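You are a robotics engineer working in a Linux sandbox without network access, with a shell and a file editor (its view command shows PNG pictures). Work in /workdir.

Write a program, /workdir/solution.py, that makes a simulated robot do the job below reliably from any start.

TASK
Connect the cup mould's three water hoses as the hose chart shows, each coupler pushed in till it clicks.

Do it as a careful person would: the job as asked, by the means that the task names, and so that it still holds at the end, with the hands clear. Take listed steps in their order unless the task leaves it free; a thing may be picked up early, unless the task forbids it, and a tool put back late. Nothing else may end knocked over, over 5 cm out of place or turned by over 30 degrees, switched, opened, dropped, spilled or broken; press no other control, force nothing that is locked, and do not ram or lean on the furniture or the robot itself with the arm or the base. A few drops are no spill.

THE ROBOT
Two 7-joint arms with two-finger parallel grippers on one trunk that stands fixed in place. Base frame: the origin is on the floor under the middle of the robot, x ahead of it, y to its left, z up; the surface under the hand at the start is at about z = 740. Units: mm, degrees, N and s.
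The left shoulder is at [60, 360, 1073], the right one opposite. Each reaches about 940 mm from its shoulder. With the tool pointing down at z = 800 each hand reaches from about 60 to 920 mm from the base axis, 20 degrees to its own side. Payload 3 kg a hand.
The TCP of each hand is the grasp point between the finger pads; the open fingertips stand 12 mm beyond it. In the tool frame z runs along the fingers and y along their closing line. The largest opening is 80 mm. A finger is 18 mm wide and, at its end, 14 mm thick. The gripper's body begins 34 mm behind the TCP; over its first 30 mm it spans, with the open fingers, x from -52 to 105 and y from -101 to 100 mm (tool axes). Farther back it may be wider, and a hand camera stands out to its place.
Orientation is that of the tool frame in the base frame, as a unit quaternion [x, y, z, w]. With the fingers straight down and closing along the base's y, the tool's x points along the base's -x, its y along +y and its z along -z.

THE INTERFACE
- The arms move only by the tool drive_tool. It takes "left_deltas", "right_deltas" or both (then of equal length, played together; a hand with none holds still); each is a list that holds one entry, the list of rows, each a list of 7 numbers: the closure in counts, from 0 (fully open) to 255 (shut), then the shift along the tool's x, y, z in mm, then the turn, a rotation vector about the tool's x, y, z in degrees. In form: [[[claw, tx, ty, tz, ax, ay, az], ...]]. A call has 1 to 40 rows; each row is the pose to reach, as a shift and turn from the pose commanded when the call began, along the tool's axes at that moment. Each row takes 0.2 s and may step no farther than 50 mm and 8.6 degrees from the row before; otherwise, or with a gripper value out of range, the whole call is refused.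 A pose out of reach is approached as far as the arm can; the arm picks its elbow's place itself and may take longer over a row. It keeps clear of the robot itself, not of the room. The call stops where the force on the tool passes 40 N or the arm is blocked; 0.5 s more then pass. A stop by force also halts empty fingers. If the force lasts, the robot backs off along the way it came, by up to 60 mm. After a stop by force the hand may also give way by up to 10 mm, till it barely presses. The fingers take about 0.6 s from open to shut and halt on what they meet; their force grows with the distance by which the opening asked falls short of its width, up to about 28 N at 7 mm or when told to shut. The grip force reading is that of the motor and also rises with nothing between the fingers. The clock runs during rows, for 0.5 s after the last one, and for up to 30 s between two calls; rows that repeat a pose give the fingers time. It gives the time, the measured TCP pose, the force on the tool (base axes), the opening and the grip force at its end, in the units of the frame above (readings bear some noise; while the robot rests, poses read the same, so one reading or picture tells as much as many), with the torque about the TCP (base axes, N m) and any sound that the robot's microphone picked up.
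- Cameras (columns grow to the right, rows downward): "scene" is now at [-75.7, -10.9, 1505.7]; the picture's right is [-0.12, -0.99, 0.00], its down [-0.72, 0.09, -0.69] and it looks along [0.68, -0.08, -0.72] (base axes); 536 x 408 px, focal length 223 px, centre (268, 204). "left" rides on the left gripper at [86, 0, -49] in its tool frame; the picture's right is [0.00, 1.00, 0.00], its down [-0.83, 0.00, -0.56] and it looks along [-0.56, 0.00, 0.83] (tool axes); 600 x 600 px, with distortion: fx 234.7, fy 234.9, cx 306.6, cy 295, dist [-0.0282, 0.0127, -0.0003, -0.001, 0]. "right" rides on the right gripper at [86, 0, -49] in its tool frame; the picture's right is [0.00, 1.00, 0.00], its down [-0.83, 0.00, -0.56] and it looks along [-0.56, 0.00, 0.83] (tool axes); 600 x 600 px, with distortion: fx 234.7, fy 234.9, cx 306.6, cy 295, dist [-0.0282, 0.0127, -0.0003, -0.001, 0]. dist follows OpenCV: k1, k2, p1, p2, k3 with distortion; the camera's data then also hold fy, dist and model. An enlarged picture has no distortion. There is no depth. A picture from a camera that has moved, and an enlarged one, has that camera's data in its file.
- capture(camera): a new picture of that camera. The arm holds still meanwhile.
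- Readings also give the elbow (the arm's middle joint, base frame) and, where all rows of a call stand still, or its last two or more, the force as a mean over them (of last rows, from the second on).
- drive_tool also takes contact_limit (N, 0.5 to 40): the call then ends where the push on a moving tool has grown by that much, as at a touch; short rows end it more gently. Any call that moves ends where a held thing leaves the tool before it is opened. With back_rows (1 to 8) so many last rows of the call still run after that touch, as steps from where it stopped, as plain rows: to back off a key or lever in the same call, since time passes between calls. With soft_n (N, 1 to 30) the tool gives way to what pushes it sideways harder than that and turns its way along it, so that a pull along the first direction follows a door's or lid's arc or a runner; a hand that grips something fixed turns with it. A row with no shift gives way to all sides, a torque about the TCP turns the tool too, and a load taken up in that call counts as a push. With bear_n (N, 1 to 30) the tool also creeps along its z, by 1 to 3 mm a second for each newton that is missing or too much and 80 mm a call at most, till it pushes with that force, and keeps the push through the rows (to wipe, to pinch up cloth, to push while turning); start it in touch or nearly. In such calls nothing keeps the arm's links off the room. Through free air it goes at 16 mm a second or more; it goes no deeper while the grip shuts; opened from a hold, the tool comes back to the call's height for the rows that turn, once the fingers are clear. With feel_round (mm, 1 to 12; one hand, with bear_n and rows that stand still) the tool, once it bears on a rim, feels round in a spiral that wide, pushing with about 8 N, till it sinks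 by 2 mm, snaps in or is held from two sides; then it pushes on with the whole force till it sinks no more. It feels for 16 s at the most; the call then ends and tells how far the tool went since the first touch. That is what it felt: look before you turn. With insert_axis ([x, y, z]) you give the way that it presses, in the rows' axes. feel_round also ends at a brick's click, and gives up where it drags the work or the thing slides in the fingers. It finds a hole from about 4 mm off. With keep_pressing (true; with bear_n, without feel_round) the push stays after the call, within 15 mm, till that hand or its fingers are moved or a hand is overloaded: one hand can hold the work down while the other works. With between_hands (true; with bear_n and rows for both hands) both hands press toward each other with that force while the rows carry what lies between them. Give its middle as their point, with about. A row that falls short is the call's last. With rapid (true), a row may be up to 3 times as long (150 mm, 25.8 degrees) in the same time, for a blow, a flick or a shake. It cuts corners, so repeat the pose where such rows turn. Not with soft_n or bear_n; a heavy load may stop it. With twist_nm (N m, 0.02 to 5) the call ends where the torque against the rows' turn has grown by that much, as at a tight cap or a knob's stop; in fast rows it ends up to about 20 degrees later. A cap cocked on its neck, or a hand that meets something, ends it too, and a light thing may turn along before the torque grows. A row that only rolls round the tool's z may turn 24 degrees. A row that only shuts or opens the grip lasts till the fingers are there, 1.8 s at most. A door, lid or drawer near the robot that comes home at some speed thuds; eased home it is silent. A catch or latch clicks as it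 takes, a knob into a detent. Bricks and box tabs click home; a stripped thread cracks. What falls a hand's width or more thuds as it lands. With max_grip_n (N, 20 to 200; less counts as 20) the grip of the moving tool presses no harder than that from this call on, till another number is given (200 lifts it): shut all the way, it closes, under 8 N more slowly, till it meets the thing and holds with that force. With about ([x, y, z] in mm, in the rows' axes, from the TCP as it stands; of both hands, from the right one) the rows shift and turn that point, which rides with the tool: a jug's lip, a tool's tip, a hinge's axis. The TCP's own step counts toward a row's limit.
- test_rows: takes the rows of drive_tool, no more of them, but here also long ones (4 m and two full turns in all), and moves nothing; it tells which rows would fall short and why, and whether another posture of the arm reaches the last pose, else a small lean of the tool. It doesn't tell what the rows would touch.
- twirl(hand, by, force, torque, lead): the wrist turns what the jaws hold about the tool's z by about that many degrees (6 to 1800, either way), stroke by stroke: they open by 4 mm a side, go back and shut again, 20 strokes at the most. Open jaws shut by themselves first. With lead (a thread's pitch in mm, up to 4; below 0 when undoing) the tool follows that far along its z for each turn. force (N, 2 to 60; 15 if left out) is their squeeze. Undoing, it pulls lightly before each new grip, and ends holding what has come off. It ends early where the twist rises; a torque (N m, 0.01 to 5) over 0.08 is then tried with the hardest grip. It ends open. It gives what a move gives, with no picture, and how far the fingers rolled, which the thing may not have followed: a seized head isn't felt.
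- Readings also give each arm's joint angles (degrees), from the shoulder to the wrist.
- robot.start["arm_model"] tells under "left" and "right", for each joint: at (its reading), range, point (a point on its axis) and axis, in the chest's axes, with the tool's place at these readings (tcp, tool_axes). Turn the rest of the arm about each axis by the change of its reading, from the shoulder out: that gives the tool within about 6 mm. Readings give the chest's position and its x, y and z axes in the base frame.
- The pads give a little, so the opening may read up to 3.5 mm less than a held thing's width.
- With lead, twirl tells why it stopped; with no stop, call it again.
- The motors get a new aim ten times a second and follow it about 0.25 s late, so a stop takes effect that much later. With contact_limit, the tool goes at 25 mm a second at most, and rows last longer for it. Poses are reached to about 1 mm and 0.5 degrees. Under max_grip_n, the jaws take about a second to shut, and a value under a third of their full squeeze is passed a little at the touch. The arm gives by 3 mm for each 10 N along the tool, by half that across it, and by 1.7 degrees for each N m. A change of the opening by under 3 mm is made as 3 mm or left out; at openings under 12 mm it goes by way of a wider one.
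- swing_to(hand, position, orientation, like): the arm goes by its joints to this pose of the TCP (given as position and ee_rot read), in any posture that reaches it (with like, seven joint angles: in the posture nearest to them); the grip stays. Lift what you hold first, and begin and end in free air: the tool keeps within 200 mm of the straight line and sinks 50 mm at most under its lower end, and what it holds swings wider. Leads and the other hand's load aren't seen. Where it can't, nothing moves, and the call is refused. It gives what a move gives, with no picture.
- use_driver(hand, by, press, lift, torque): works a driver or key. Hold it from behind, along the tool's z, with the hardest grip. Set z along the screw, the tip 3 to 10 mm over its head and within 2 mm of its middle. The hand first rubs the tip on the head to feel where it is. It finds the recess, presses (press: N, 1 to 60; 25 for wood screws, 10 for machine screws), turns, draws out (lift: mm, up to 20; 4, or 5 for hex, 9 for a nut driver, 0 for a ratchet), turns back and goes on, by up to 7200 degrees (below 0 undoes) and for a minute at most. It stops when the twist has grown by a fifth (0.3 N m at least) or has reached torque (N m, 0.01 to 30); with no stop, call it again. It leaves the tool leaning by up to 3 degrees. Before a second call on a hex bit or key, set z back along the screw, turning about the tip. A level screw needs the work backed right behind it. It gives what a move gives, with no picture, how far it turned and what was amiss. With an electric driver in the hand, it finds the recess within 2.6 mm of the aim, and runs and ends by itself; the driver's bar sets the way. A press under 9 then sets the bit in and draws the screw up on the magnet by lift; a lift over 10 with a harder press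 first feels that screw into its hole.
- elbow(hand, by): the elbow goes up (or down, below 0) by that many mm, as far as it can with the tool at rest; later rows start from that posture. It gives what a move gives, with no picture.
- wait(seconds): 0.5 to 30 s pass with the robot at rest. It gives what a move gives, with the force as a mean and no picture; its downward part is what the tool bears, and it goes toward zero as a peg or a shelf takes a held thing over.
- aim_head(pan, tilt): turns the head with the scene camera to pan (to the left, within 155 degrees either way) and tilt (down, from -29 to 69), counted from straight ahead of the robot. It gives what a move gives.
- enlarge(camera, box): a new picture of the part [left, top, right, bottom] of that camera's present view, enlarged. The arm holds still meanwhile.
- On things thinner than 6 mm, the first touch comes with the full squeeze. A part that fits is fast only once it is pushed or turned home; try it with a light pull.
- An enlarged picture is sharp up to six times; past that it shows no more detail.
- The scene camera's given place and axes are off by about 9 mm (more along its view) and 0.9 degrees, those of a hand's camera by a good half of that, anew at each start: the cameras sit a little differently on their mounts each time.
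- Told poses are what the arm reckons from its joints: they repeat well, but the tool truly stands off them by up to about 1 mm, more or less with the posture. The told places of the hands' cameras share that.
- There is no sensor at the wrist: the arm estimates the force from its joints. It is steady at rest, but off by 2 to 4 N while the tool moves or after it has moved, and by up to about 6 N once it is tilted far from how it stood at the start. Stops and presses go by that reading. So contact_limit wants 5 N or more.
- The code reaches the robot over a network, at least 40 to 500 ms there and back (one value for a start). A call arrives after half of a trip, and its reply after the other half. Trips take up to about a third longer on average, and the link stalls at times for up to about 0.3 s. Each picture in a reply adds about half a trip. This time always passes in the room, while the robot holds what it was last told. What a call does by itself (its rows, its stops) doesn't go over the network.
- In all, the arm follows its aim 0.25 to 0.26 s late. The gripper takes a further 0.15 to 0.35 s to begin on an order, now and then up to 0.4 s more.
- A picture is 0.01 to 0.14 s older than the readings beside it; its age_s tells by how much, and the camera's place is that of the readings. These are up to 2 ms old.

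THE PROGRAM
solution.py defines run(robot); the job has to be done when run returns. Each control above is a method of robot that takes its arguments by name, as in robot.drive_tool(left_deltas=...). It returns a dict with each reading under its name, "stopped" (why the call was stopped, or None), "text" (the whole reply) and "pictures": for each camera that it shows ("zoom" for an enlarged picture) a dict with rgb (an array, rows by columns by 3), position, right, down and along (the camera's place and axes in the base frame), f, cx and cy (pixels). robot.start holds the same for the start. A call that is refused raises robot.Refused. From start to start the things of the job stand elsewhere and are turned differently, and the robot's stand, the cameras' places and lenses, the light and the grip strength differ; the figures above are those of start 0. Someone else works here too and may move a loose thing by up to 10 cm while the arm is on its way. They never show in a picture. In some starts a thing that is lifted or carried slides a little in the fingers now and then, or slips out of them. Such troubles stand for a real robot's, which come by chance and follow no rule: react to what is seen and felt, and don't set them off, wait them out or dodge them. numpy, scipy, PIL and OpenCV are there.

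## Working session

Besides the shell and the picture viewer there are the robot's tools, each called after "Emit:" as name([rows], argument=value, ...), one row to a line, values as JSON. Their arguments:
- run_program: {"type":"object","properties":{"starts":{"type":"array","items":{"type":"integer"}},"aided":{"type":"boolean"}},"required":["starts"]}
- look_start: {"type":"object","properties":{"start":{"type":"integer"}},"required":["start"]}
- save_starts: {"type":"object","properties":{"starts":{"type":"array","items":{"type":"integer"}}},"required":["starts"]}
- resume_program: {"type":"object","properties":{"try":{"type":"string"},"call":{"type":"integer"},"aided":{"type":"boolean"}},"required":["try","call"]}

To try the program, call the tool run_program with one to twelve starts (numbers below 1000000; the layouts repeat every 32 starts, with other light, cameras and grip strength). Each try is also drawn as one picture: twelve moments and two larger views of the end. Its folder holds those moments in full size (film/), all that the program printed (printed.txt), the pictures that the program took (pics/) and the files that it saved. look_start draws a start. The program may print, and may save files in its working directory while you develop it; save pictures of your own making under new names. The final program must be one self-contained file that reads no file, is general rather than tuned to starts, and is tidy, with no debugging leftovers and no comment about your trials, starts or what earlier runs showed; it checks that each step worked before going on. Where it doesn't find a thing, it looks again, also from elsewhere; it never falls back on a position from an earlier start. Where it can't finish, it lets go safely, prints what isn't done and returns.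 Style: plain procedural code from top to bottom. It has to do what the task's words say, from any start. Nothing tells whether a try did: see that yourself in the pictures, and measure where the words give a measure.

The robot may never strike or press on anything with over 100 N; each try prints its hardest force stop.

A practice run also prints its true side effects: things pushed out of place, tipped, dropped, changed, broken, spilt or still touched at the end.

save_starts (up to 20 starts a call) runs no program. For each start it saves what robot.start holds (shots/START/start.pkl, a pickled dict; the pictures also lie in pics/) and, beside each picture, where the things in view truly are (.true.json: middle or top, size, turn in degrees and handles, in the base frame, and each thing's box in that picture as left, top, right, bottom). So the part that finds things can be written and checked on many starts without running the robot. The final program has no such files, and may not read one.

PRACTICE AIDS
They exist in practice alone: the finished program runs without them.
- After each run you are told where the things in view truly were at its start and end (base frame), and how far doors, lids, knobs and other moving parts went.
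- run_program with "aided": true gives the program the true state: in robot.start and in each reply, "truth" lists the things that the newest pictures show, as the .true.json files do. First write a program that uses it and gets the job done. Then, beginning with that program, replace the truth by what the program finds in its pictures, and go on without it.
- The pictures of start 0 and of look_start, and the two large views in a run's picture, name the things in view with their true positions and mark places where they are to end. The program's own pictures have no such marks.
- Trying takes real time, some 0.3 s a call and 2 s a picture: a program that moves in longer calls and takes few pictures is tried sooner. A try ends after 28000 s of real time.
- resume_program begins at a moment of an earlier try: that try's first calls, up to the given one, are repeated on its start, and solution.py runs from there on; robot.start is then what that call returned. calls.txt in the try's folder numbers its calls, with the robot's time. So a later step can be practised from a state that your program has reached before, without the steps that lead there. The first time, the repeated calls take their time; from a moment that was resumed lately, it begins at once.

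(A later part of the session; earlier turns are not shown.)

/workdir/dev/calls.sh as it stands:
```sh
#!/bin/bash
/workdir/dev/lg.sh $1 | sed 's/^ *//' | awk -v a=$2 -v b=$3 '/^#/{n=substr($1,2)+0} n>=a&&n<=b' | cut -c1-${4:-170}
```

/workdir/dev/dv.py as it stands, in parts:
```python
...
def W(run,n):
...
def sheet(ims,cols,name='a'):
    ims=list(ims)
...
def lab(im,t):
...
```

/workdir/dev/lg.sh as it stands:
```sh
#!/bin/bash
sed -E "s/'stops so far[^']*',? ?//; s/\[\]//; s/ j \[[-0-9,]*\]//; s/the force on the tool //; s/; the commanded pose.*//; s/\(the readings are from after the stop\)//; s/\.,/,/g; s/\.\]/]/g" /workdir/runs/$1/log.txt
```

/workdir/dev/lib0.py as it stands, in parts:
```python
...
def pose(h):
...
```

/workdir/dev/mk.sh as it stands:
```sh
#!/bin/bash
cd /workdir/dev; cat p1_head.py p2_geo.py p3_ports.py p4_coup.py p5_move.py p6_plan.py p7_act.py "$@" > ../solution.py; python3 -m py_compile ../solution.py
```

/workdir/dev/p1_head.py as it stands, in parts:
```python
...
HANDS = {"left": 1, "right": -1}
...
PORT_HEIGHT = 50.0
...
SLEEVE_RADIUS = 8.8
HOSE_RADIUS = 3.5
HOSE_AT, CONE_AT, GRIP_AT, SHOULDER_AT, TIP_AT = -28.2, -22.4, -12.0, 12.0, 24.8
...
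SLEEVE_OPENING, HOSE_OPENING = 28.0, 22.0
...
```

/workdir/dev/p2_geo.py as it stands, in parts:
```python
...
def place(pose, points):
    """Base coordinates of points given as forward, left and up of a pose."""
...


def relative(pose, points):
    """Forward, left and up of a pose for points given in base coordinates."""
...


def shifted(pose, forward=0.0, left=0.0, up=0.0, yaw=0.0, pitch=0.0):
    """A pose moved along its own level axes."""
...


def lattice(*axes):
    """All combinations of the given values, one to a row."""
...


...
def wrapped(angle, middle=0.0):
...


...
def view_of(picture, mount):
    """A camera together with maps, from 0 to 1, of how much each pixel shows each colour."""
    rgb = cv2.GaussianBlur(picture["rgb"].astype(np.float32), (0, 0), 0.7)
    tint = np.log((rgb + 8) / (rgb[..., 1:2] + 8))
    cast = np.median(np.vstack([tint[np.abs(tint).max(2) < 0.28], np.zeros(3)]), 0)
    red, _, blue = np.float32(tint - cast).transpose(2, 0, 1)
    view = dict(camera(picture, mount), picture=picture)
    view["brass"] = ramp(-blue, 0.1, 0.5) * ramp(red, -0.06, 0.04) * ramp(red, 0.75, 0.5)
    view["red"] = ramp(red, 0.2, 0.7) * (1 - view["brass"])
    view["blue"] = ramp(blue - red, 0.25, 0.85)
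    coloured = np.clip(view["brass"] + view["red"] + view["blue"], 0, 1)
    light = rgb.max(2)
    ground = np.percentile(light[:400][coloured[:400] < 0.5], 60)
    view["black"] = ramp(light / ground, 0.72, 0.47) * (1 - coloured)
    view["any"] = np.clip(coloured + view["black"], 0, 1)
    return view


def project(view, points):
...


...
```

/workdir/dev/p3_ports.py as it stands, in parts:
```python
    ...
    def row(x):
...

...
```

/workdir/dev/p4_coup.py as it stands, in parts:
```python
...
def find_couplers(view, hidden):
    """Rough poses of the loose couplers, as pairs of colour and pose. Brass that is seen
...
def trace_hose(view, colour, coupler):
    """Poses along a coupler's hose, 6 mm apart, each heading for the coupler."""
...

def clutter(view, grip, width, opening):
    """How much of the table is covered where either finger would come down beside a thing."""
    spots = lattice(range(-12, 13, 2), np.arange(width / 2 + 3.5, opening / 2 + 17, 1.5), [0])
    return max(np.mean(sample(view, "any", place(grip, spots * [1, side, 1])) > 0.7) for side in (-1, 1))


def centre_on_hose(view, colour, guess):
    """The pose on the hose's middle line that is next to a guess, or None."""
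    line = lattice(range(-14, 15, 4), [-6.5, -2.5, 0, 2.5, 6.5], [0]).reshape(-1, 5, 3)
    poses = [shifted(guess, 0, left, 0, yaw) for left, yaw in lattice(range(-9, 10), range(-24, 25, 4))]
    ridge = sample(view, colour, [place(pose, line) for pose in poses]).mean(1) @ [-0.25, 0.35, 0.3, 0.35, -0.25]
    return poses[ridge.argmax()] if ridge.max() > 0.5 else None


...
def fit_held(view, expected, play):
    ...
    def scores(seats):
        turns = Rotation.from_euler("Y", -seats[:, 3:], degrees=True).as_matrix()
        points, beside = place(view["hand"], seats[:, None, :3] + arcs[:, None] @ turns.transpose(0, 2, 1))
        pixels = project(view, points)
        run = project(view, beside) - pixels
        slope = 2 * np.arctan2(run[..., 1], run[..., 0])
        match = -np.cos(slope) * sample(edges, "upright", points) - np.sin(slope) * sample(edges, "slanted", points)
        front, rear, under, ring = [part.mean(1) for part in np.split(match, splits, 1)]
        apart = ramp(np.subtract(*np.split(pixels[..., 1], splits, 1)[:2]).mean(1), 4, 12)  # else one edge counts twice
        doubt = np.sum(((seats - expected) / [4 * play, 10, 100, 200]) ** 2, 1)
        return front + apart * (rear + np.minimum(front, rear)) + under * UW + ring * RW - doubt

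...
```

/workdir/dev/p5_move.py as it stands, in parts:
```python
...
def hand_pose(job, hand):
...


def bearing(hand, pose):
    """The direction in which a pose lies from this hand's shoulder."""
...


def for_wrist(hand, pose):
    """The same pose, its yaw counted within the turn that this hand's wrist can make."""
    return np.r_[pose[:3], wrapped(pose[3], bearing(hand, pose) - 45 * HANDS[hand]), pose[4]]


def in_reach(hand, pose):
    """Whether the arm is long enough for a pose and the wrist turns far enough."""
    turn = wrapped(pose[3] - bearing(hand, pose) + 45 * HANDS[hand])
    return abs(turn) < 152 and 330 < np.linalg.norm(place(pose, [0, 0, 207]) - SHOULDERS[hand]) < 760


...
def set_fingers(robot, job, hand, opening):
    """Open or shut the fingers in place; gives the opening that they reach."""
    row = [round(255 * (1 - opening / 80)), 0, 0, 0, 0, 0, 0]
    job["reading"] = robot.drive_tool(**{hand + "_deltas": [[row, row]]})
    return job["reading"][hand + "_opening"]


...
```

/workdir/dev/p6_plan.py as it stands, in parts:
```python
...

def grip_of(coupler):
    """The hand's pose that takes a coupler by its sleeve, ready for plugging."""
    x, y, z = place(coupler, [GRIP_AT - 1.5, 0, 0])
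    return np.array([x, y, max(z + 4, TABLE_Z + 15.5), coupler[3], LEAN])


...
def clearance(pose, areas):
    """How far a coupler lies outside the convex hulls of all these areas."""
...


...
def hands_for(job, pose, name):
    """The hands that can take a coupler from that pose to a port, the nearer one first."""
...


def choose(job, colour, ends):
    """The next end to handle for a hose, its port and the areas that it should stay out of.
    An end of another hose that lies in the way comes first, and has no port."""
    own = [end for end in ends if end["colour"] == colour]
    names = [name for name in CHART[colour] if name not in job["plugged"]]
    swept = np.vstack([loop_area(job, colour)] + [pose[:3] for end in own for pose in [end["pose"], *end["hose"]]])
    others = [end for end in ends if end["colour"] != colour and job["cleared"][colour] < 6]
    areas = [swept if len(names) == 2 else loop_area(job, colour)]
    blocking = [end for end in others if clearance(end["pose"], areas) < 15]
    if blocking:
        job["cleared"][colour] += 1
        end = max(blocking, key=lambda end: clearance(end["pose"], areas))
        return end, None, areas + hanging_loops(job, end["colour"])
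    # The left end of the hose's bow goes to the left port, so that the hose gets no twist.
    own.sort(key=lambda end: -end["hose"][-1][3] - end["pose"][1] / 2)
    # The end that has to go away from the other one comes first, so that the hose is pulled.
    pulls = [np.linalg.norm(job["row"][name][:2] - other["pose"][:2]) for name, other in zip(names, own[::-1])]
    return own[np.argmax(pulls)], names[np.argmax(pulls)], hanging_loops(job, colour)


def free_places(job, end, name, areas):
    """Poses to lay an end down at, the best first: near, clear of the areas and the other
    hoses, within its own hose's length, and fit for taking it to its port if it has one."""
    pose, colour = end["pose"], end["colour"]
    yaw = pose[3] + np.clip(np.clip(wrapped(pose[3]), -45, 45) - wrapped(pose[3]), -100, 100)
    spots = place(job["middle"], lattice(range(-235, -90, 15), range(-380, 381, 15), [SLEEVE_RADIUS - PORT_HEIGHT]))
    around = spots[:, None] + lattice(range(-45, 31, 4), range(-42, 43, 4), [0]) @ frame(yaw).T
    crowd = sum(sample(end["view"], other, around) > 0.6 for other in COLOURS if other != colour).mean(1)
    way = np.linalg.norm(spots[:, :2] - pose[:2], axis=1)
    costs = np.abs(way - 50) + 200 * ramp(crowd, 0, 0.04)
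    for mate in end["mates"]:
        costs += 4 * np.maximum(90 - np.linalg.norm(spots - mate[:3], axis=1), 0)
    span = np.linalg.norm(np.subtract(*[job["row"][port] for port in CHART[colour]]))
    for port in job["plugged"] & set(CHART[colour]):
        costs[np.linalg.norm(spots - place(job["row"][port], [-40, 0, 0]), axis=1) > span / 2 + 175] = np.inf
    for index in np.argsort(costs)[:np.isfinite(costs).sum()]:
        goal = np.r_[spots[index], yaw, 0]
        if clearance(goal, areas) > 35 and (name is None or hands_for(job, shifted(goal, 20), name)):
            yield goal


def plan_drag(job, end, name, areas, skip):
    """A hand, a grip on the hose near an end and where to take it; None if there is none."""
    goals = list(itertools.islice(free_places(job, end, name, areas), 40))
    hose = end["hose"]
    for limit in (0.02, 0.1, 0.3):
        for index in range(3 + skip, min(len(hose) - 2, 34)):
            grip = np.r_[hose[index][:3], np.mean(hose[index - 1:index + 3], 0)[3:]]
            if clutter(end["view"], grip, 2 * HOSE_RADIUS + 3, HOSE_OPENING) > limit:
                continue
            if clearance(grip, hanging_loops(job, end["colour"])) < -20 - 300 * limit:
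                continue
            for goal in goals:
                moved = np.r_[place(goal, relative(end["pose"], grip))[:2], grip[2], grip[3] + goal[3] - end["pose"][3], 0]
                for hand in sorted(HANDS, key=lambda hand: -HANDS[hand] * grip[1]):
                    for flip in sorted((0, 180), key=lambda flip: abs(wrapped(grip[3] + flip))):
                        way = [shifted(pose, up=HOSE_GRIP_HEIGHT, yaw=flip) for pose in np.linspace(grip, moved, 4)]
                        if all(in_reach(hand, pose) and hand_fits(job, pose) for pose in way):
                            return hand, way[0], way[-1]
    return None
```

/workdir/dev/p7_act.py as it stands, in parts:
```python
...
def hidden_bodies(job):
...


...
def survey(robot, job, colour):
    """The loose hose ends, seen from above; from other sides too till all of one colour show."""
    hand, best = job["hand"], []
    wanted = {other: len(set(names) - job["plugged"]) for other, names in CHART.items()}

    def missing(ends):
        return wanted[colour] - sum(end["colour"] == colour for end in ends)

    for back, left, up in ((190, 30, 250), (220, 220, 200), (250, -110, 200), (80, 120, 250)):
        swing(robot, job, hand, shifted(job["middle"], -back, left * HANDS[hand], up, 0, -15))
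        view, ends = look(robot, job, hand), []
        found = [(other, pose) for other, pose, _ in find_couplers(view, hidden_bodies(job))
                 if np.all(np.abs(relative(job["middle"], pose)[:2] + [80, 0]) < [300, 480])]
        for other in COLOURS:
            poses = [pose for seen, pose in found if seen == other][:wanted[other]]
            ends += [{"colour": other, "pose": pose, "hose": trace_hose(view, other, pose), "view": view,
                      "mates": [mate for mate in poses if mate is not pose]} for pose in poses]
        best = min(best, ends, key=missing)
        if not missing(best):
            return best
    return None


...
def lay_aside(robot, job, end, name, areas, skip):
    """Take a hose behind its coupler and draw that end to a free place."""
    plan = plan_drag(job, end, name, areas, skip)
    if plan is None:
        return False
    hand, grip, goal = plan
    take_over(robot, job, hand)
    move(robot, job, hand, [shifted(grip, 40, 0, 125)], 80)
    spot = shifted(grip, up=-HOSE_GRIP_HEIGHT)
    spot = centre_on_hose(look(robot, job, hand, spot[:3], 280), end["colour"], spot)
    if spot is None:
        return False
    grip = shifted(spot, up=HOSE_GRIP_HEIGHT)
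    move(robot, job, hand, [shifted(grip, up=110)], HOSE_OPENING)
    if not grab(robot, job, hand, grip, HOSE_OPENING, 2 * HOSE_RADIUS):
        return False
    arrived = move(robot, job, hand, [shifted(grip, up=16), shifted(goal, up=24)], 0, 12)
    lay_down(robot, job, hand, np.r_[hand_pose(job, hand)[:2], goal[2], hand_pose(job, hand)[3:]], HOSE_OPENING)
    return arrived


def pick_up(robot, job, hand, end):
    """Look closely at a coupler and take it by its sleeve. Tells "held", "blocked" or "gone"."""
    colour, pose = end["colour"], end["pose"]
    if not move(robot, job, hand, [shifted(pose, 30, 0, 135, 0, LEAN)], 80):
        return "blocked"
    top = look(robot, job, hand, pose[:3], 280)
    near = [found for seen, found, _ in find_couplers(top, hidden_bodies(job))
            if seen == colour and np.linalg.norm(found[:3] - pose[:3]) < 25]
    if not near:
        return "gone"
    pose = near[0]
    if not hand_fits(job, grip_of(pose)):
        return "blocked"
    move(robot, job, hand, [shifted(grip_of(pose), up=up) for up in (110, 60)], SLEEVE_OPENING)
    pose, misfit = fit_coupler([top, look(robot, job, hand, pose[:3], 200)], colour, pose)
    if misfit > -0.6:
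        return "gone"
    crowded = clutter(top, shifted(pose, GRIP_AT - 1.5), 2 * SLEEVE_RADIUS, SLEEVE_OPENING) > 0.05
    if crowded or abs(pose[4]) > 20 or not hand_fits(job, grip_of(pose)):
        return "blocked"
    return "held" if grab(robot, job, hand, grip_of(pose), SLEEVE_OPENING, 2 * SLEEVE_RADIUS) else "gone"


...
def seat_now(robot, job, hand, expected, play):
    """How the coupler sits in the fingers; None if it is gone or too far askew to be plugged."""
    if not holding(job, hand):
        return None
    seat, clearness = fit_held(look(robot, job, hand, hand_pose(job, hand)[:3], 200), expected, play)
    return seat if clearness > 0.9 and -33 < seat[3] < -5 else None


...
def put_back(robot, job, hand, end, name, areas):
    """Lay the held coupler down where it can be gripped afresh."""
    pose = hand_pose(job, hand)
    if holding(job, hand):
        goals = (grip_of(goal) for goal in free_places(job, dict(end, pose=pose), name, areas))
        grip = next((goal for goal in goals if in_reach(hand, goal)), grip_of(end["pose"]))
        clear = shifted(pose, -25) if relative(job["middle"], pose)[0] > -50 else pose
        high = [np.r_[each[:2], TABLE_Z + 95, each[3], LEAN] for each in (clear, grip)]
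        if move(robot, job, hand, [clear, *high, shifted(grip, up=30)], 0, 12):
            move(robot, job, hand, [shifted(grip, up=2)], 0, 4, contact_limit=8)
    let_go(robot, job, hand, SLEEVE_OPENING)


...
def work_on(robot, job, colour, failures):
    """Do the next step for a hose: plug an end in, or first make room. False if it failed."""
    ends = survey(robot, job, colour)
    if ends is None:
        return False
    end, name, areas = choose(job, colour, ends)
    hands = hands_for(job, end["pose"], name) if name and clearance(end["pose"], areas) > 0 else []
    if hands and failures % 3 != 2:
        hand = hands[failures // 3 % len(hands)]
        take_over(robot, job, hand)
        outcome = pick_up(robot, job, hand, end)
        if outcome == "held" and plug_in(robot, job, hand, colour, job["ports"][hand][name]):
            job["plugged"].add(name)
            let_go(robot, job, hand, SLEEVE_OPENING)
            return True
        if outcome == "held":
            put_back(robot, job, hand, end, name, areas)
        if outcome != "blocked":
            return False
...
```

```bash
cd /workdir/dev; python3 - <<'E'
s=open('p4_coup.py').read()
s=s.replace("under * UW + ring * RW","0.7 * (under + ring)")
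a=s.index("def clutter"); b=s.index("def centre_on_hose")
s=s[:a]+s[b:]
open('p4_coup.py','w').write(s)
s=open('p2_geo.py').read()
s=s.replace('''    view["any"] = np.clip(coloured + view["black"], 0, 1)\n''','')
open('p2_geo.py','w').write(s)
s=open('p5_move.py').read()
s=s.replace('''def in_reach(hand, pose):
    """Whether the arm is long enough for a pose and the wrist turns far enough."""
    turn = wrapped(pose[3] - bearing(hand, pose) + 45 * HANDS[hand])
    return abs(turn) < 152 and 330''','''def wrist_turn(hand, pose):
    """How far the wrist is turned from the middle of its range at a pose."""
    return wrapped(pose[3] - bearing(hand, pose) + 45 * HANDS[hand])


def for_wrist(hand, pose):
    """The same pose, its yaw counted within the turn that this hand's wrist can make."""
    return np.r_[pose[:3], wrapped(pose[3], bearing(hand, pose) - 35 * HANDS[hand]), pose[4]]


def in_reach(hand, pose):
    return 330''')
a=s.index("def for_wrist"); b=s.index("def wrist_turn")
s=s[:a]+s[b:]
s=s.replace('''[[row, row]]})''','''[[row, row]]}, max_grip_n=40)''')
open('p5_move.py','w').write(s)
s=open('p6_plan.py').read()
s=s.replace('''def grip_of(''','''def discs(ends):
    """What these ends and their hoses cover of the table, as rows of x, y, z and radius."""
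    rows = [[*place(end["pose"], [at, 0, 0]), radius] for end in ends
            for at, radius in ((-20, 9), (-11, 9), (-2, 9), (6, 10), (20, 5))]
    rows += [[*pose[:3], HOSE_RADIUS] for end in ends for pose in end["hose"]]
    return np.array(rows).reshape(-1, 4)


def finger_room(lying, grip, opening, ahead):
    """The least distance from what lies on the table to the strips where the fingers come
    down, each drawn out to that far ahead."""
    forward, left, _ = relative(np.r_[grip[:4], 0], lying).T
    along = np.maximum(-10 - forward, forward - ahead)
    across = np.abs(np.abs(left) - opening / 2 - 7) - 7
    distance = np.hypot(np.maximum(along, 0), np.maximum(across, 0)) + np.minimum(np.maximum(along, across), 0)
    return np.min(distance - lying[:, 3], initial=np.inf)


def grip_of(''')
a=s.index("    pose, colour = end"); b=s.index("    span = np")
s=s[:a]+'''    pose, colour = end["pose"], end["colour"]
    yaw = pose[3] + np.clip(np.clip(wrapped(pose[3]), -70, 70) - wrapped(pose[3]), -100, 100)
    spots = place(job["middle"], lattice(range(-235, -90, 15), range(-380, 381, 15), [SLEEVE_RADIUS - PORT_HEIGHT]))
    costs = np.abs(np.linalg.norm(spots - pose[:3], axis=1) - 50)
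    if name:
        costs += 0.6 * np.linalg.norm(spots - place(job["row"][name], [-110, 0, 0]), axis=1)
    others = discs([dict(other, hose=[]) if other["colour"] == colour else other for other in job["ends"] if other is not end])
    costs += 8 * (42 - np.min(cdist(spots, others[:, :3]) - others[:, 3], 1, initial=42))
'''+s[b:]
s=s.replace('''    hose = end["hose"]
    for limit in (0.02, 0.1, 0.3):''','''    hose, lying = end["hose"], discs(job["ends"])
    for room, under_loop in ((3, 20), (0, 50), (-5, 110)):''')
s=s.replace('''            if clutter(end["view"], grip, 2 * HOSE_RADIUS + 3, HOSE_OPENING) > limit:''','''            if finger_room(lying, grip, HOSE_OPENING, 10) < room:''').replace("< -20 - 300 * limit","< -under_loop")
s=s.replace("if all(in_reach(hand, pose) and hand_fits","if all(in_reach(hand, pose) and abs(wrist_turn(hand, pose)) < 155 and hand_fits")
s=s.replace("def choose(job, colour, ends):","def choose(job, colour):").replace('for end in ends if end["colour"] ==','for end in job["ends"] if end["colour"] ==').replace('for end in ends if end["colour"] !=','for end in job["ends"] if end["colour"] !=')
s=s.replace('''def free_places(job, end, name, areas):''','''def free_places(job, end, name, areas):''')
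open('p6_plan.py','w').write(s)
s=open('p7_act.py').read()
s=s.replace(''', "view": view,
                      "mates": [mate for mate in poses if mate is not pose]}''','}')
s=s.replace('''    crowded = clutter(top, shifted(pose, GRIP_AT - 1.5), 2 * SLEEVE_RADIUS, SLEEVE_OPENING) > 0.05
    if crowded or abs''','''    if abs''').replace("clearness > 0.9","clearness > 1.0")
s=s.replace('''        goals = (grip_of(goal) for goal in free_places(job, dict(end, pose=pose), name, areas))
        grip = next((goal for goal in goals if in_reach(hand, goal)), grip_of(end["pose"]))
''','''        taken_at, end["pose"] = grip_of(end["pose"]), pose
        goals = (grip_of(goal) for goal in free_places(job, end, name, areas))
        grip = next((goal for goal in goals if in_reach(hand, goal)), taken_at)
''')
s=s.replace('''    ends = survey(robot, job, colour)
    if ends is None:''','''    job["ends"] = survey(robot, job, colour)
    if job["ends"] is None:''').replace("choose(job, colour, ends)","choose(job, colour)")
s=s.replace('''    hands = hands_for(job, end["pose"], name) if name and clearance(end["pose"], areas) > 0 else []
''','''    free = clearance(end["pose"], areas) > 0 and finger_room(discs(job["ends"]), grip_of(end["pose"]), SLEEVE_OPENING, 30) > 1
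    hands = hands_for(job, end["pose"], name) if name and free else []
''')
s=s.replace("hand_pose(job, hand)[3:]], HOSE_OPENING)","hand_pose(job, hand)[3:]], SLEEVE_OPENING)")
open('p7_act.py','w').write(s)
E
./mk.sh main.py wrap.py
```

```text
(no output)
```

Emit:
run_program(starts=[11,10,1,22,3,12], aided=true)

```text
start 11: the program ran to its end; ended at 394 s after 198 calls; force stops 0; side effects: none; picture: runs/012_start11/film.png
truly, at the start (base frame, mm): blue hose middle [544.0, 204.0, 745.0]; blue coupler middle [669.0, 219.0, 749.0], turned -18.0 degrees; blue coupler middle [633.0, 115.0, 749.0], turned -21.0 degrees; black hose middle [499.0, -17.0, 745.0]; black coupler middle [606.0, 50.0, 749.0], turned 6.0 degrees; black coupler middle [617.0, -60.0, 749.0], turned 7.0 degrees; red hose middle [513.0, -292.0, 745.0]; red coupler middle [593.0, -161.0, 749.0], turned 30.0 degrees; red coupler middle [665.0, -315.0, 749.0], turned 11.0 degrees
truly, at the end (base frame, mm): blue hose middle [606.0, 64.0, 772.0]; blue coupler middle [714.0, 148.0, 789.0], turned -76.0 degrees; blue coupler middle [714.0, -20.0, 790.0], turned -83.0 degrees; black hose middle [603.0, -140.0, 774.0]; black coupler middle [714.0, -80.0, 790.0], turned -88.0 degrees; black coupler middle [715.0, -200.0, 790.0], turned -85.0 degrees; red hose middle [617.0, 36.0, 781.0]; red coupler middle [714.0, 212.0, 790.0], turned -86.0 degrees; red coupler middle [714.0, -139.0, 790.0], turned 81.0 degrees; steel dowel middle [646.0, -605.0, 768.0], turned -90.0 degrees; steel dowel middle [590.0, -605.0, 768.0], turned -90.0 degrees; dowel block middle [618.0, -605.0, 751.0], turned -90.0 degrees; finger pad middle [508.0, -616.0, 755.0], turned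 -90.0 degrees; gripper finger middle [508.0, -728.0, 780.0], turned 90.0 degrees; riser block middle [548.0, 770.0, 762.0], turned -90.0 degrees; locating ring middle [703.0, 817.0, 745.0], turned -90.0 degrees
All three hoses are connected.

start 10: the program ran to its end; ended at 415 s after 201 calls; force stops 0; side effects: none; picture: runs/012_start10/film.png
truly, at the start (base frame, mm): blue hose middle [461.0, 155.0, 745.0]; blue coupler middle [579.0, 199.0, 749.0], turned -5.0 degrees; blue coupler middle [568.0, 89.0, 749.0], turned -8.0 degrees; black hose middle [554.0, -13.0, 745.0]; black coupler middle [648.0, 70.0, 749.0], turned 16.0 degrees; black coupler middle [677.0, -36.0, 749.0], turned 18.0 degrees; red hose middle [461.0, -160.0, 745.0]; red coupler middle [594.0, -161.0, 749.0], turned -39.0 degrees; red coupler middle [564.0, -259.0, 749.0], turned -29.0 degrees; steel dowel middle [590.0, -605.0, 768.0], turned -90.0 degrees; steel dowel middle [646.0, -605.0, 768.0], turned -90.0 degrees; dowel block middle [618.0, -605.0, 751.0], turned -90.0 degrees; finger pad middle [508.0, -616.0, 755.0], turned -90.0 degrees
truly, at the end (base frame, mm): blue hose middle [606.0, 64.0, 773.0]; blue coupler middle [714.0, 148.0, 790.0], turned -88.0 degrees; blue coupler middle [714.0, -20.0, 790.0], turned -88.0 degrees; black hose middle [603.0, -140.0, 774.0]; black coupler middle [714.0, -80.0, 790.0], turned -86.0 degrees; black coupler middle [714.0, -200.0, 790.0], turned -86.0 degrees; red hose middle [616.0, 36.0, 781.0]; red coupler middle [714.0, 211.0, 790.0], turned -87.0 degrees; red coupler middle [714.0, -139.0, 790.0], turned -72.0 degrees; steel dowel middle [646.0, -605.0, 768.0], turned -90.0 degrees; steel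 dowel middle [590.0, -605.0, 768.0], turned -90.0 degrees; dowel block middle [618.0, -605.0, 751.0], turned -90.0 degrees; finger pad middle [508.0, -616.0, 755.0], turned -90.0 degrees; gripper finger middle [508.0, -729.0, 780.0], turned 90.0 degrees; riser block middle [548.0, 770.0, 762.0], turned -90.0 degrees; locating ring middle [703.0, 817.0, 745.0], turned -90.0 degrees
All three hoses are connected.

start 1: the program ran to its end; ended at 60 s after 47 calls; force stops 0; side effects: none; picture: runs/012_start1/film.png
truly, at the start (base frame, mm): blue hose middle [521.0, 245.0, 745.0]; blue coupler middle [646.0, 263.0, 749.0], turned -17.0 degrees; blue coupler middle [613.0, 159.0, 749.0], turned -19.0 degrees; black hose middle [512.0, 138.0, 748.0]; black coupler middle [617.0, 102.0, 750.0], turned -121.0 degrees; black coupler middle [623.0, 133.0, 749.0], turned -144.0 degrees; red hose middle [499.0, -95.0, 745.0]; red coupler middle [652.0, -92.0, 749.0], turned -33.0 degrees; red coupler middle [561.0, -234.0, 749.0], turned -32.0 degrees
truly, at the end (base frame, mm): blue hose middle [521.0, 245.0, 745.0]; blue coupler middle [646.0, 263.0, 749.0], turned -17.0 degrees; blue coupler middle [613.0, 159.0, 749.0], turned -19.0 degrees; black hose middle [512.0, 138.0, 748.0]; black coupler middle [617.0, 102.0, 750.0], turned -121.0 degrees; black coupler middle [623.0, 133.0, 749.0], turned -144.0 degrees; red hose middle [499.0, -95.0, 745.0]; red coupler middle [652.0, -92.0, 749.0], turned -33.0 degrees; red coupler middle [561.0, -234.0, 749.0], turned -32.0 degrees; steel dowel middle [646.0, -605.0, 768.0], turned -90.0 degrees; steel dowel middle [590.0, -605.0, 768.0], turned -90.0 degrees; dowel block middle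 [618.0, -605.0, 751.0], turned -90.0 degrees; finger pad middle [508.0, -616.0, 755.0], turned -90.0 degrees; gripper finger middle [508.0, -728.0, 780.0], turned 90.0 degrees; riser block middle [548.0, 770.0, 762.0], turned -90.0 degrees; locating ring middle [703.0, 817.0, 745.0], turned -90.0 degrees
Not connected: black at 2, black at 4, blue at FLOW, blue at 1, red at RETURN, red at 3

start 22: the program ran to its end; ended at 204 s after 134 calls; force stops 0; side effects: none; picture: runs/012_start22/film.png
truly, at the start (base frame, mm): blue hose middle [444.0, 29.0, 745.0]; blue coupler middle [559.0, 80.0, 749.0], turned -2.0 degrees; blue coupler middle [556.0, -30.0, 749.0], turned -3.0 degrees; black hose middle [553.0, -308.0, 749.0]; black coupler middle [502.0, -179.0, 749.0], turned 149.0 degrees; black coupler middle [417.0, -315.0, 749.0], turned -141.0 degrees; red hose middle [525.0, -289.0, 745.0]; red coupler middle [665.0, -224.0, 749.0], turned -30.0 degrees; red coupler middle [638.0, -393.0, 749.0], turned -11.0 degrees; steel dowel middle [590.0, -655.0, 768.0], turned -90.0 degrees
truly, at the end (base frame, mm): blue hose middle [444.0, 29.0, 745.0]; blue coupler middle [559.0, 80.0, 749.0], turned -2.0 degrees; blue coupler middle [556.0, -30.0, 749.0], turned -3.0 degrees; black hose middle [509.0, -156.0, 772.0]; black coupler middle [714.0, -130.0, 790.0], turned 92.0 degrees; black coupler middle [325.0, -138.0, 691.0], turned 144.0 degrees; red hose middle [517.0, -214.0, 745.0]; red coupler middle [626.0, -58.0, 749.0], turned 31.0 degrees; red coupler middle [633.0, -375.0, 749.0], turned -41.0 degrees; steel dowel middle [646.0, -655.0, 768.0], turned -90.0 degrees; steel dowel middle [590.0, -655.0, 768.0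], turned -90.0 degrees; dowel block middle [618.0, -655.0, 751.0], turned -90.0 degrees; finger pad middle [508.0, -666.0, 755.0], turned -90.0 degrees; riser block middle [548.0, 720.0, 762.0], turned -90.0 degrees; locating ring middle [703.0, 767.0, 745.0], turned -90.0 degrees; riser block middle [548.0, 795.0, 762.0], turned -90.0 degrees
Not connected: black at 4, blue at FLOW, blue at 1, red at RETURN, red at 3

start 3: the program ran to its end; ended at 411 s after 233 calls; force stops 0; side effects: none; picture: runs/012_start3/film.png
truly, at the start (base frame, mm): blue hose middle [539.0, 234.0, 745.0]; blue coupler middle [635.0, 315.0, 749.0], turned 15.0 degrees; blue coupler middle [662.0, 208.0, 749.0], turned 12.0 degrees; black hose middle [528.0, 69.0, 745.0]; black coupler middle [621.0, 154.0, 749.0], turned 17.0 degrees; black coupler middle [652.0, 49.0, 749.0], turned 18.0 degrees; red hose middle [678.0, -226.0, 745.0]; red coupler middle [725.0, -79.0, 749.0], turned 44.0 degrees; red coupler middle [831.0, -212.0, 749.0], turned 25.0 degrees; finger pad middle [558.0, -516.0, 755.0], turned -90.0 degrees
truly, at the end (base frame, mm): blue hose middle [656.0, 164.0, 773.0]; blue coupler middle [764.0, 248.0, 790.0], turned -86.0 degrees; blue coupler middle [764.0, 80.0, 790.0], turned -84.0 degrees; black hose middle [653.0, -41.0, 774.0]; black coupler middle [764.0, 20.0, 790.0], turned -88.0 degrees; black coupler middle [764.0, -100.0, 790.0], turned -86.0 degrees; red hose middle [667.0, 136.0, 781.0]; red coupler middle [764.0, 312.0, 790.0], turned -87.0 degrees; red coupler middle [764.0, -39.0, 790.0], turned -90.0 degrees; steel dowel middle [640.0, -505.0, 768.0], turned -90.0 degrees; steel dowel middle [696.0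, -505.0, 768.0], turned -90.0 degrees; dowel block middle [668.0, -505.0, 751.0], turned -90.0 degrees; finger pad middle [558.0, -516.0, 755.0], turned -90.0 degrees; gripper finger middle [558.0, -628.0, 780.0], turned 90.0 degrees; gripper finger middle [558.0, -811.0, 780.0], turned -90.0 degrees; riser block middle [598.0, 870.0, 762.0], turned -90.0 degrees
All three hoses are connected.

start 12: the program ran to its end; ended at 473 s after 262 calls; force stops 0; side effects: none; picture: runs/012_start12/film.png
truly, at the start (base frame, mm): blue hose middle [411.0, -12.0, 745.0]; blue coupler middle [515.0, 71.0, 749.0], turned 28.0 degrees; blue coupler middle [529.0, -83.0, 757.0], turned -19.0 degrees; black hose middle [469.0, -112.0, 749.0]; black coupler middle [594.0, -107.0, 749.0], turned -95.0 degrees; black coupler middle [557.0, -195.0, 750.0], turned 166.0 degrees; red hose middle [503.0, -209.0, 745.0]; red coupler middle [655.0, -183.0, 749.0], turned -24.0 degrees; red coupler middle [586.0, -338.0, 749.0], turned -24.0 degrees; hose chart middle [937.0, -70.0, 873.0], turned -90.0 degrees
truly, at the end (base frame, mm): blue hose middle [605.0, 15.0, 776.0]; blue coupler middle [714.0, 98.0, 790.0], turned -59.0 degrees; blue coupler middle [714.0, -70.0, 790.0], turned 87.0 degrees; black hose middle [603.0, -190.0, 774.0]; black coupler middle [714.0, -130.0, 789.0], turned -62.0 degrees; black coupler middle [715.0, -250.0, 790.0], turned -68.0 degrees; red hose middle [508.0, -204.0, 745.0]; red coupler middle [659.0, -184.0, 749.0], turned -30.0 degrees; red coupler middle [586.0, -338.0, 749.0], turned -33.0 degrees; steel dowel middle [646.0, -655.0, 768.0], turned -90.0 degrees; steel dowel middle [590.0, -655.0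, 768.0], turned -90.0 degrees; dowel block middle [618.0, -655.0, 751.0], turned -90.0 degrees; finger pad middle [508.0, -666.0, 755.0], turned -90.0 degrees; riser block middle [548.0, 720.0, 762.0], turned -90.0 degrees; locating ring middle [703.0, 767.0, 745.0], turned -90.0 degrees; riser block middle [548.0, 795.0, 762.0], turned -90.0 degrees
Not connected: red at RETURN, red at 3
```

```bash
cd /workdir/dev; for s in 11 3 1 22 12; do ./sm.sh 012_start$s | uniq | cut -c1-200; done; cat > sv.py <<'E'
# top-down sheet of the survey views: sv.py run[:n,n..] ...
from dv import *
K=float(os.environ.get('K',2)); ims=[]
for a in sys.argv[1:]:
    run=a.split(':')[0]
    if ':' in a: ns=eval('['+a.split(':')[1]+']')
    else: ns=[int(n)+1 for n in re.findall(r'#(\d+) t=\S+ swing .*\n\s*< survey',open(f'/workdir/runs/{run}/log.txt').read())]
    for n in ns:
        v=W(run,n); row=v['ports']; job=dict(row=row,middle=np.mean([row['RETURN'],row['4']],0),plugged=set(v['plugged']))
        xs,ys=np.arange(100,-400,-K),np.arange(384,-384,-K)
        g=place(job['middle'],lattice(xs,ys,[-44])).reshape(len(xs),-1,3)
        px=project(v,g).astype(np.float32); im=cv2.remap(v['picture']['rgb'][:,:,::-1].copy(),px[...,0],px[...,1],1); t=''
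        def P(p): q=relative(job['middle'],p); return (int((384-q[1])/K),int((100-q[0])/K))
        if os.environ.get('F'):
            F=find_couplers(v,hidden_bodies(job)); t=' '.join(f'{c[:3]}{s:.1f}' for c,_,s in F)
            for k,(c,p,s) in enumerate(F):
                for h in trace_hose(v,c,p): cv2.circle(im,P(h),1,(0,255,0) if k%2 else (255,255,0),-1)
                cv2.line(im,P(p),P(shifted(p,40)),(255,255,255))
        ims.append(lab(im,f'{run[9:]}:{n} {t}'))
sheet(ims,int(1540/ims[0].shape[1]))
E
python3 sv.py 012_start1:29 012_start22 012_start12
```

```text
v30 red[595,-159,28]/75/199 None drag (right [554,-180,753,19,0] [557,-275,753,19,0])
v43 black[620,-60,4]/62/-176 4 held [-0.4,-0.4,-6.3,-14.8]1.79/90 [0.4,0.2,-6.3,-14.6]1.54/90 snap#58
v63 black[598,7,52]/85/166 2 held [0.4,0.1,-5.5,-14.2]1.88/91 [0.4,-0.3,-5.8,-14]1.53/91 snap#78
v83 blue[636,112,-20]/63/-194 1 held [-0.8,-0.5,-5.1,-14.8]1.71/90 [-0.8,0.2,-5.1,-14.9]1.70/90 snap#100
v105 blue[635,164,36]/69/171 FLOW held [-0.6,0.2,-6.6,-14.1]1.79/91 [-0.4,0,-5.3,-14]1.73/90 snap#120
v125 red[598,-260,20]/74/218 RETURN drag (right [555,-278,753,11,0] [465,-242,753,11,0])
v140 red[507,-202,36]/74/219 RETURN held [0,0.4,-4.9,-14.9]1.89/90 [-0.4,-0.2,-4.5,-13.4]1.67/92 snap#158
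v163 red[497,-94,-76]/80/-181 3 held [-0.4,0.8,-5.9,-14.9]1.71/90 [-0.6,0.2,-5.9,-14.8]1.58/90 snap#180
CHECK 0.00 0.00 0.00 -0.50 0.50 -0.50 PRINT All three hoses are connected. END calls 198

v30 red[727,-76,36]/71/213 None drag (right [692,-105,753,34,0] [643,-198,753,34,0])
v43 black[656,52,20]/63/-172 4 held [0.8,0.7,-4.5,-15.1]1.63/90 [0.2,0.4,-4.8,-14.2]1.50/91 snap#58
v63 black[622,114,68]/85/143 2 held [-0.2,0.5,2.1,-1.9]0.84/91 !plug_in !work_on
v81 black[640,71,52]/70/145 2 held [6.2,1.1,-7.6,-12.9]1.26/91 [2.4,1.4,-6.5,-14.9]1.52/89 snap#96
v101 blue[664,211,12]/64/-165 1 held [2.4,1.1,-9.2,-15.1]1.57/90 [-2.8,1.6,-7.5,-14.5]1.63/91 snap#116
v121 blue[635,291,60]/70/162 FLOW held [4.4,1.1,-9.1,-12]1.42/91 [-1.4,1.5,-6.3,-13.4]1.70/89 snap#136
v141 red[664,-149,52]/73/232 RETURN drag (right [637,-189,753,45,0] [561,-194,753,45,0])
v159 red[586,-140,68]/75/221 RETURN drag (right [569,-183,753,65,0] [541,-137,753,65,0])
v175 red[558,-92,68]/76/206 RETURN held [1.2,1.1,-8.2,-13.6]1.32/91 [-2.6,1,-6.7,-14.5]1.54/90 snap#193
v198 red[565,6,-76]/83/-160 3 held [-1,0.3,-4.1,-15.4]1.67/90 [-0.8,0.6,-4.8,-15.1]1.71/91 snap#215
CHECK 0.00 0.00 0.00 -1.00 -1.50 -1.00 PRINT All three hoses are connected. END calls 233

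v30 blue[616,157,-12]/2/-18 None drag None !lay_aside !work_on
v33 blue[614,158,-20]/2/-8 None drag None !lay_aside !work_on
v36 blue[614,158,-20]/2/-8 None drag None !lay_aside !work_on
v39 blue[614,158,-20]/2/-8 None drag None !lay_aside !work_on
v42 blue[614,158,-20]/2/-8 None drag None !lay_aside !work_on
v45 blue[614,158,-20]/2/-8 None drag None !lay_aside !work_on PRINT Not connected: black at 2, black at 4, blue at FLOW, blue at 1, red at RETURN, red at 3 END calls 47

v30 red[668,-223,-12]/77/156 None drag (right [625,-217,753,-9,0] [584,-75,753,-9,0])
v43 black[459,-90,156]/62/-6 2 held [0,-0.1,-5.9,-15.9]1.69/89 [1,-0.2,-6.4,-12.9]1.48/93 snap#58
v72 NONE !work_on
v84 NONE !work_on
v96 NONE !work_on
v108 NONE !work_on
v120 NONE !work_on
v132 NONE !work_on PRINT Not connected: black at 4, blue at FLOW, blue at 1, red at RETURN, red at 3 END calls 134

v40 blue[532,-84,-4]/63/-166 None drag (right [386,-69,753,-1,0] [422,-19,753,-1,0])
v53 blue[562,-57,-12]/63/-180 None drag (right [518,-45,753,-10,0] [524,7,753,-10,0]) !lay_aside !work_on
v63 blue[564,-55,-12]/63/-180 None drag (right [519,-45,753,-7,0] [523,5,753,-7,0]) !lay_aside !work_on
v73 blue[562,-55,-12]/63/-180 None drag (right [412,-27,753,-11,0] [432,23,753,-11,0])
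v86 blue[568,-38,-20]/63/-182 None drag (right [526,-21,753,-17,0] [555,27,753,-17,0]) !lay_aside !work_on
v96 blue[568,-36,-20]/63/-188 None drag (right [525,-21,753,-14,0] [555,25,753,-14,0]) !lay_aside !work_on
v106 black[542,-168,-44]/45/-200 4 drag (right [474,-104,753,-44,0] [500,-150,753,-44,0])
v119 black[564,-198,-44]/43/-164 4 held [-0.2,0.1,-7,-16.1]1.60/89 [-0.6,0,-6.3,-16.2]1.51/91 snap#134
v139 black[633,-70,36]/72/114 2 held [2.4,0.2,-5.5,-17.6]1.76/88 [1.6,-0.1,-5.2,-17.6]1.53/90 snap#154
v159 blue[584,96,-4]/63/146 FLOW held [-0.8,-0.1,-5.5,-15.1]1.73/90 [-1.2,0.5,-5.5,-15.2]1.63/91 snap#176
v181 blue[550,-92,-68]/70/-194 1 held [-1.6,-0,-5.9,-14.5]1.58/91 [-2.6,-0.1,-5.6,-14.6]1.65/90 snap#198
v203 red[661,-185,-28]/77/143 RETURN drag (right [565,-132,753,-29,0] [427,-26,753,-29,0]) !lay_aside !work_on
v213 red[661,-187,-28]/77/143 RETURN drag (right [566,-132,753,-29,0] [428,-24,753,-29,0]) !lay_aside !work_on
v223 red[661,-187,-28]/77/143 RETURN drag (right [566,-132,753,-29,0] [428,-24,753,-29,0]) !lay_aside !work_on
v233 red[661,-187,-28]/77/143 RETURN drag (right [566,-132,753,-29,0] [428,-24,753,-29,0]) !lay_aside !work_on
v243 red[661,-187,-28]/77/143 RETURN drag (right [566,-132,753,-29,0] [428,-24,753,-29,0]) !lay_aside !work_on
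v253 red[661,-185,-28]/77/143 RETURN drag (right [570,-134,753,-29,0] [432,-28,753,-29,0]) !lay_aside !work_on PRINT Not connected: red at RETURN, red at 3 END calls 262Traceback (most recent call last):
  File "/workdir/dev/sv.py", line 9, in <module>
    v=W(run,n); row=v['ports']; job=dict(row=row,middle=np.mean([row['RETURN'],row['4']],0),plugged=set(v['plugged']))
  File "/workdir/dev/dv.py", line 6, in W
    D=L(f'/workdir/runs/{run}/v{n:03d}.pkl');D['pic']['rgb']=cv2.imdecode(D['pic']['rgb'],1)
  File "/workdir/dev/dv.py", line 4, in L
    def L(f): return pickle.load(open(f,'rb'))
                                 ~~~~^^^^^^^^
FileNotFoundError: [Errno 2] No such file or directory: '/workdir/runs/012_start1/v029.pkl'
```

```bash
cd /workdir/dev; python3 sv.py 012_start1:30 012_start22:30,43,63 012_start12:40,53,63,106,119,139,159,203 012_start3:30,43,141,175 012_start11:43,125,140,163; ./calls.sh 012_start12 54 60;./calls.sh 012_start12 206 210; ./calls.sh 012_start3 66 73; ./lg.sh 012_start3 | grep -E "calib|fit_" | sed 's/= fit_\([a-z]*\).*->/\1/; s/= calibrate.*-> //'| cut -c1-120
```

```text
#54 t=88.0 r n=5 c=0 [558,-52.5,878.6,-10.4,0.2] F [0.3,0.7,1.1] op 79.8  
= centre_on_hose view55 blue [518.4,-45.5,746,-10.5,0] -> [518.3,-46.4,746,-10.5,0] 
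#56 t=90.4 r n=2 c=185 [519.3,-47,864,-10.6,-0.2] F [0.6,1.2,1.3] op 21.7  
#57 t=92.2 r n=5 c=185 [518.4,-45.9,777.2,-10.4,0.1] F [-0.4,0.6,1.8] op 21.7  
#58 t=94.5 r n=8 c=185 [517.9,-46.6,759.2,-10.4,0.1] F [0.3,1.6,1.5] op 21.7 {'contact_limit': 8} ["stopped in row 7 (right hand): changed by as much as was asked
#59 t=96.0 r n=2 c=172 [518,-46.7,759.3,-10.4,0.2] F [0.2,1.1,1.3] op 25.6 {'max_grip_n': 40} 
#60 t=97.8 r n=5 c=172 [517.6,-45.9,838.9,-10.4,0.2] F [0.1,0.7,0] op 25.6  
< lay_aside -> False 
< work_on -> False 
> work_on   black 1
> survey   black
#206 t=376.3 r n=2 c=185 [565.3,-133.2,863.4,-25.7,0.4] F [-0.5,0.2,0.8] op 22.3  
#207 t=378.2 r n=5 c=185 [565.7,-131.9,777.6,-25.5,-0.1] F [0.9,1,2.3] op 22.3  
#208 t=380.6 r n=8 c=185 [566.3,-131.7,762.2,-25.5,0.2] F [-0.4,0.2,3.9] op 22.4 {'contact_limit': 8} ["stopped in row 8 (right hand): changed by as much as was asked
#209 t=383.1 r n=2 c=172 [566.5,-131.6,763.2,-25.5,0.1] F [0.5,1.1,0.8] op 26.3 {'max_grip_n': 40} 
#210 t=385.0 r n=5 c=172 [564.8,-132.5,840.8,-25.5,0] F [0.7,0.8,1] op 26.4  
< lay_aside -> False 
< work_on -> False 
> work_on   red 1
> survey   red
#66 t=109.6 l n=11 c=0 [632.6,142.6,886.5,68.3,15.1] F [0.5,-0.5,1.1] op 79.9  
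#68 t=111.5 l n=4 c=166 [616.3,102.9,816.1,67.8,15.1] F [-0.7,1,-0.5] op 28.1  
= fit_coupler (view67 view69) black [621.8,116.4,752,68,0,0] -> ([621.1,113.2,750.4,67.2,4.7,16.3] -1.08) err [-1.5,-1.1,1.3] tilt 91
#70 t=113.4 l n=3 c=166 [616.2,101.2,780.2,67.3,15] F [0.4,-0.4,2.4] op 28.1  
#71 t=115.7 l n=8 c=166 [615.4,99.9,755,67.3,15.1] F [-2.2,0.5,0.4] op 28.1 {'contact_limit': 8} 
#72 t=117.2 l n=2 c=255 [615.6,100,755.1,67.1,14.9] F [0,0.6,1] op 16.5 {'max_grip_n': 40} 
< pick_up -> held 
> plug_in   left black [777.3,21.7,789.7,0.2,0]
#73 t=119.2 l n=6 c=255 [615.3,100.8,814.8,66.8,14.6] F [0.1,0.1,-0.8] op 16.5  
= fit_held view74 [0,0,-5.5,-15] 6 -> ([-0.2,0.5,2.1,-1.9] 0.84) err [-2.4,-3.3,10.1] tilt 91
< plug_in -> False 
> put_back   left black[622,114,68]/85/143 2 ()
  ([3.7,-3.2,1,-0.4,0.2,0.8] {RETURN:[776.5,313,789.5,0.2,0],FLOW:[776.7,249,789.5,0.2,0],1:[777.1,81.7,789.6,0.2,0],2:[
  ([8.8,3,1.6,-0.4,-0.2,0.4] {RETURN:[777.7,312.9,792.4,0.1,0],FLOW:[777.8,248.9,792.3,0.1,0],1:[777.9,81.1,791.8,0.1,0]
    coupler ([653.1,49.9,751.4,17.7,0.9,0.6] -1.32) err [-0.4,0.4,2.4] tilt 90
    held ([0.8,0.7,-4.5,-15.1] 1.63) err [-0.1,0.3,1.5] tilt 90
    held ([0.2,0.4,-4.8,-14.2] 1.50) err [-0.4,0.8,2.1] tilt 91
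    coupler ([621.1,113.2,750.4,67.2,4.7,16.3] -1.08) err [-1.5,-1.1,1.3] tilt 91
    held ([-0.2,0.5,2.1,-1.9] 0.84) err [-2.4,-3.3,10.1] tilt 91
    coupler ([638.8,69.6,752,58.2,3.4,16] -1.15) err [-2,-1.7,1.9] tilt 90
    held ([6.2,1.1,-7.6,-12.9] 1.26) err [1.2,3.5,-0.2] tilt 91
    held ([2.4,1.4,-6.5,-14.9] 1.52) err [-0.8,1.5,-0.4] tilt 89
    coupler ([662.9,209.5,748.4,14.2,0.6,1.1] -1.19) err [-0.6,1.1,-0.6] tilt 90
    held ([2.4,1.1,-9.2,-15.1] 1.57) err [3.6,2.6,-1.6] tilt 90
    held ([-2.8,1.6,-7.5,-14.5] 1.63) err [-0.5,1,-0.3] tilt 91
    coupler ([633,289.5,748.8,58.4,1.2,-4.9] -1.16) err [-0.8,1.2,-0.2] tilt 91
    held ([4.4,1.1,-9.1,-12] 1.42) err [2,5.4,-1.4] tilt 91
    held ([-1.4,1.5,-6.3,-13.4] 1.70) err [-1.4,1.4,-0.6] tilt 89
    coupler ([556.1,-91.3,748.4,71.8,0.6,0.7] -1.24) err [-1.3,1.3,-0.7] tilt 90
    held ([1.2,1.1,-8.2,-13.6] 1.32) err [-0.3,3.6,-1] tilt 91
    held ([-2.6,1,-6.7,-14.5] 1.54) err [-0.7,1.5,0.1] tilt 90
    coupler ([566.2,6.2,751.3,-71.5,0.1,1.6] -1.40) err [0.7,0.6,2.3] tilt 90
    held ([-1,0.3,-4.1,-15.4] 1.67) err [0,1.4,1.5] tilt 90
    held ([-0.8,0.6,-4.8,-15.1] 1.71) err [-0.2,1.1,1.7] tilt 91
```

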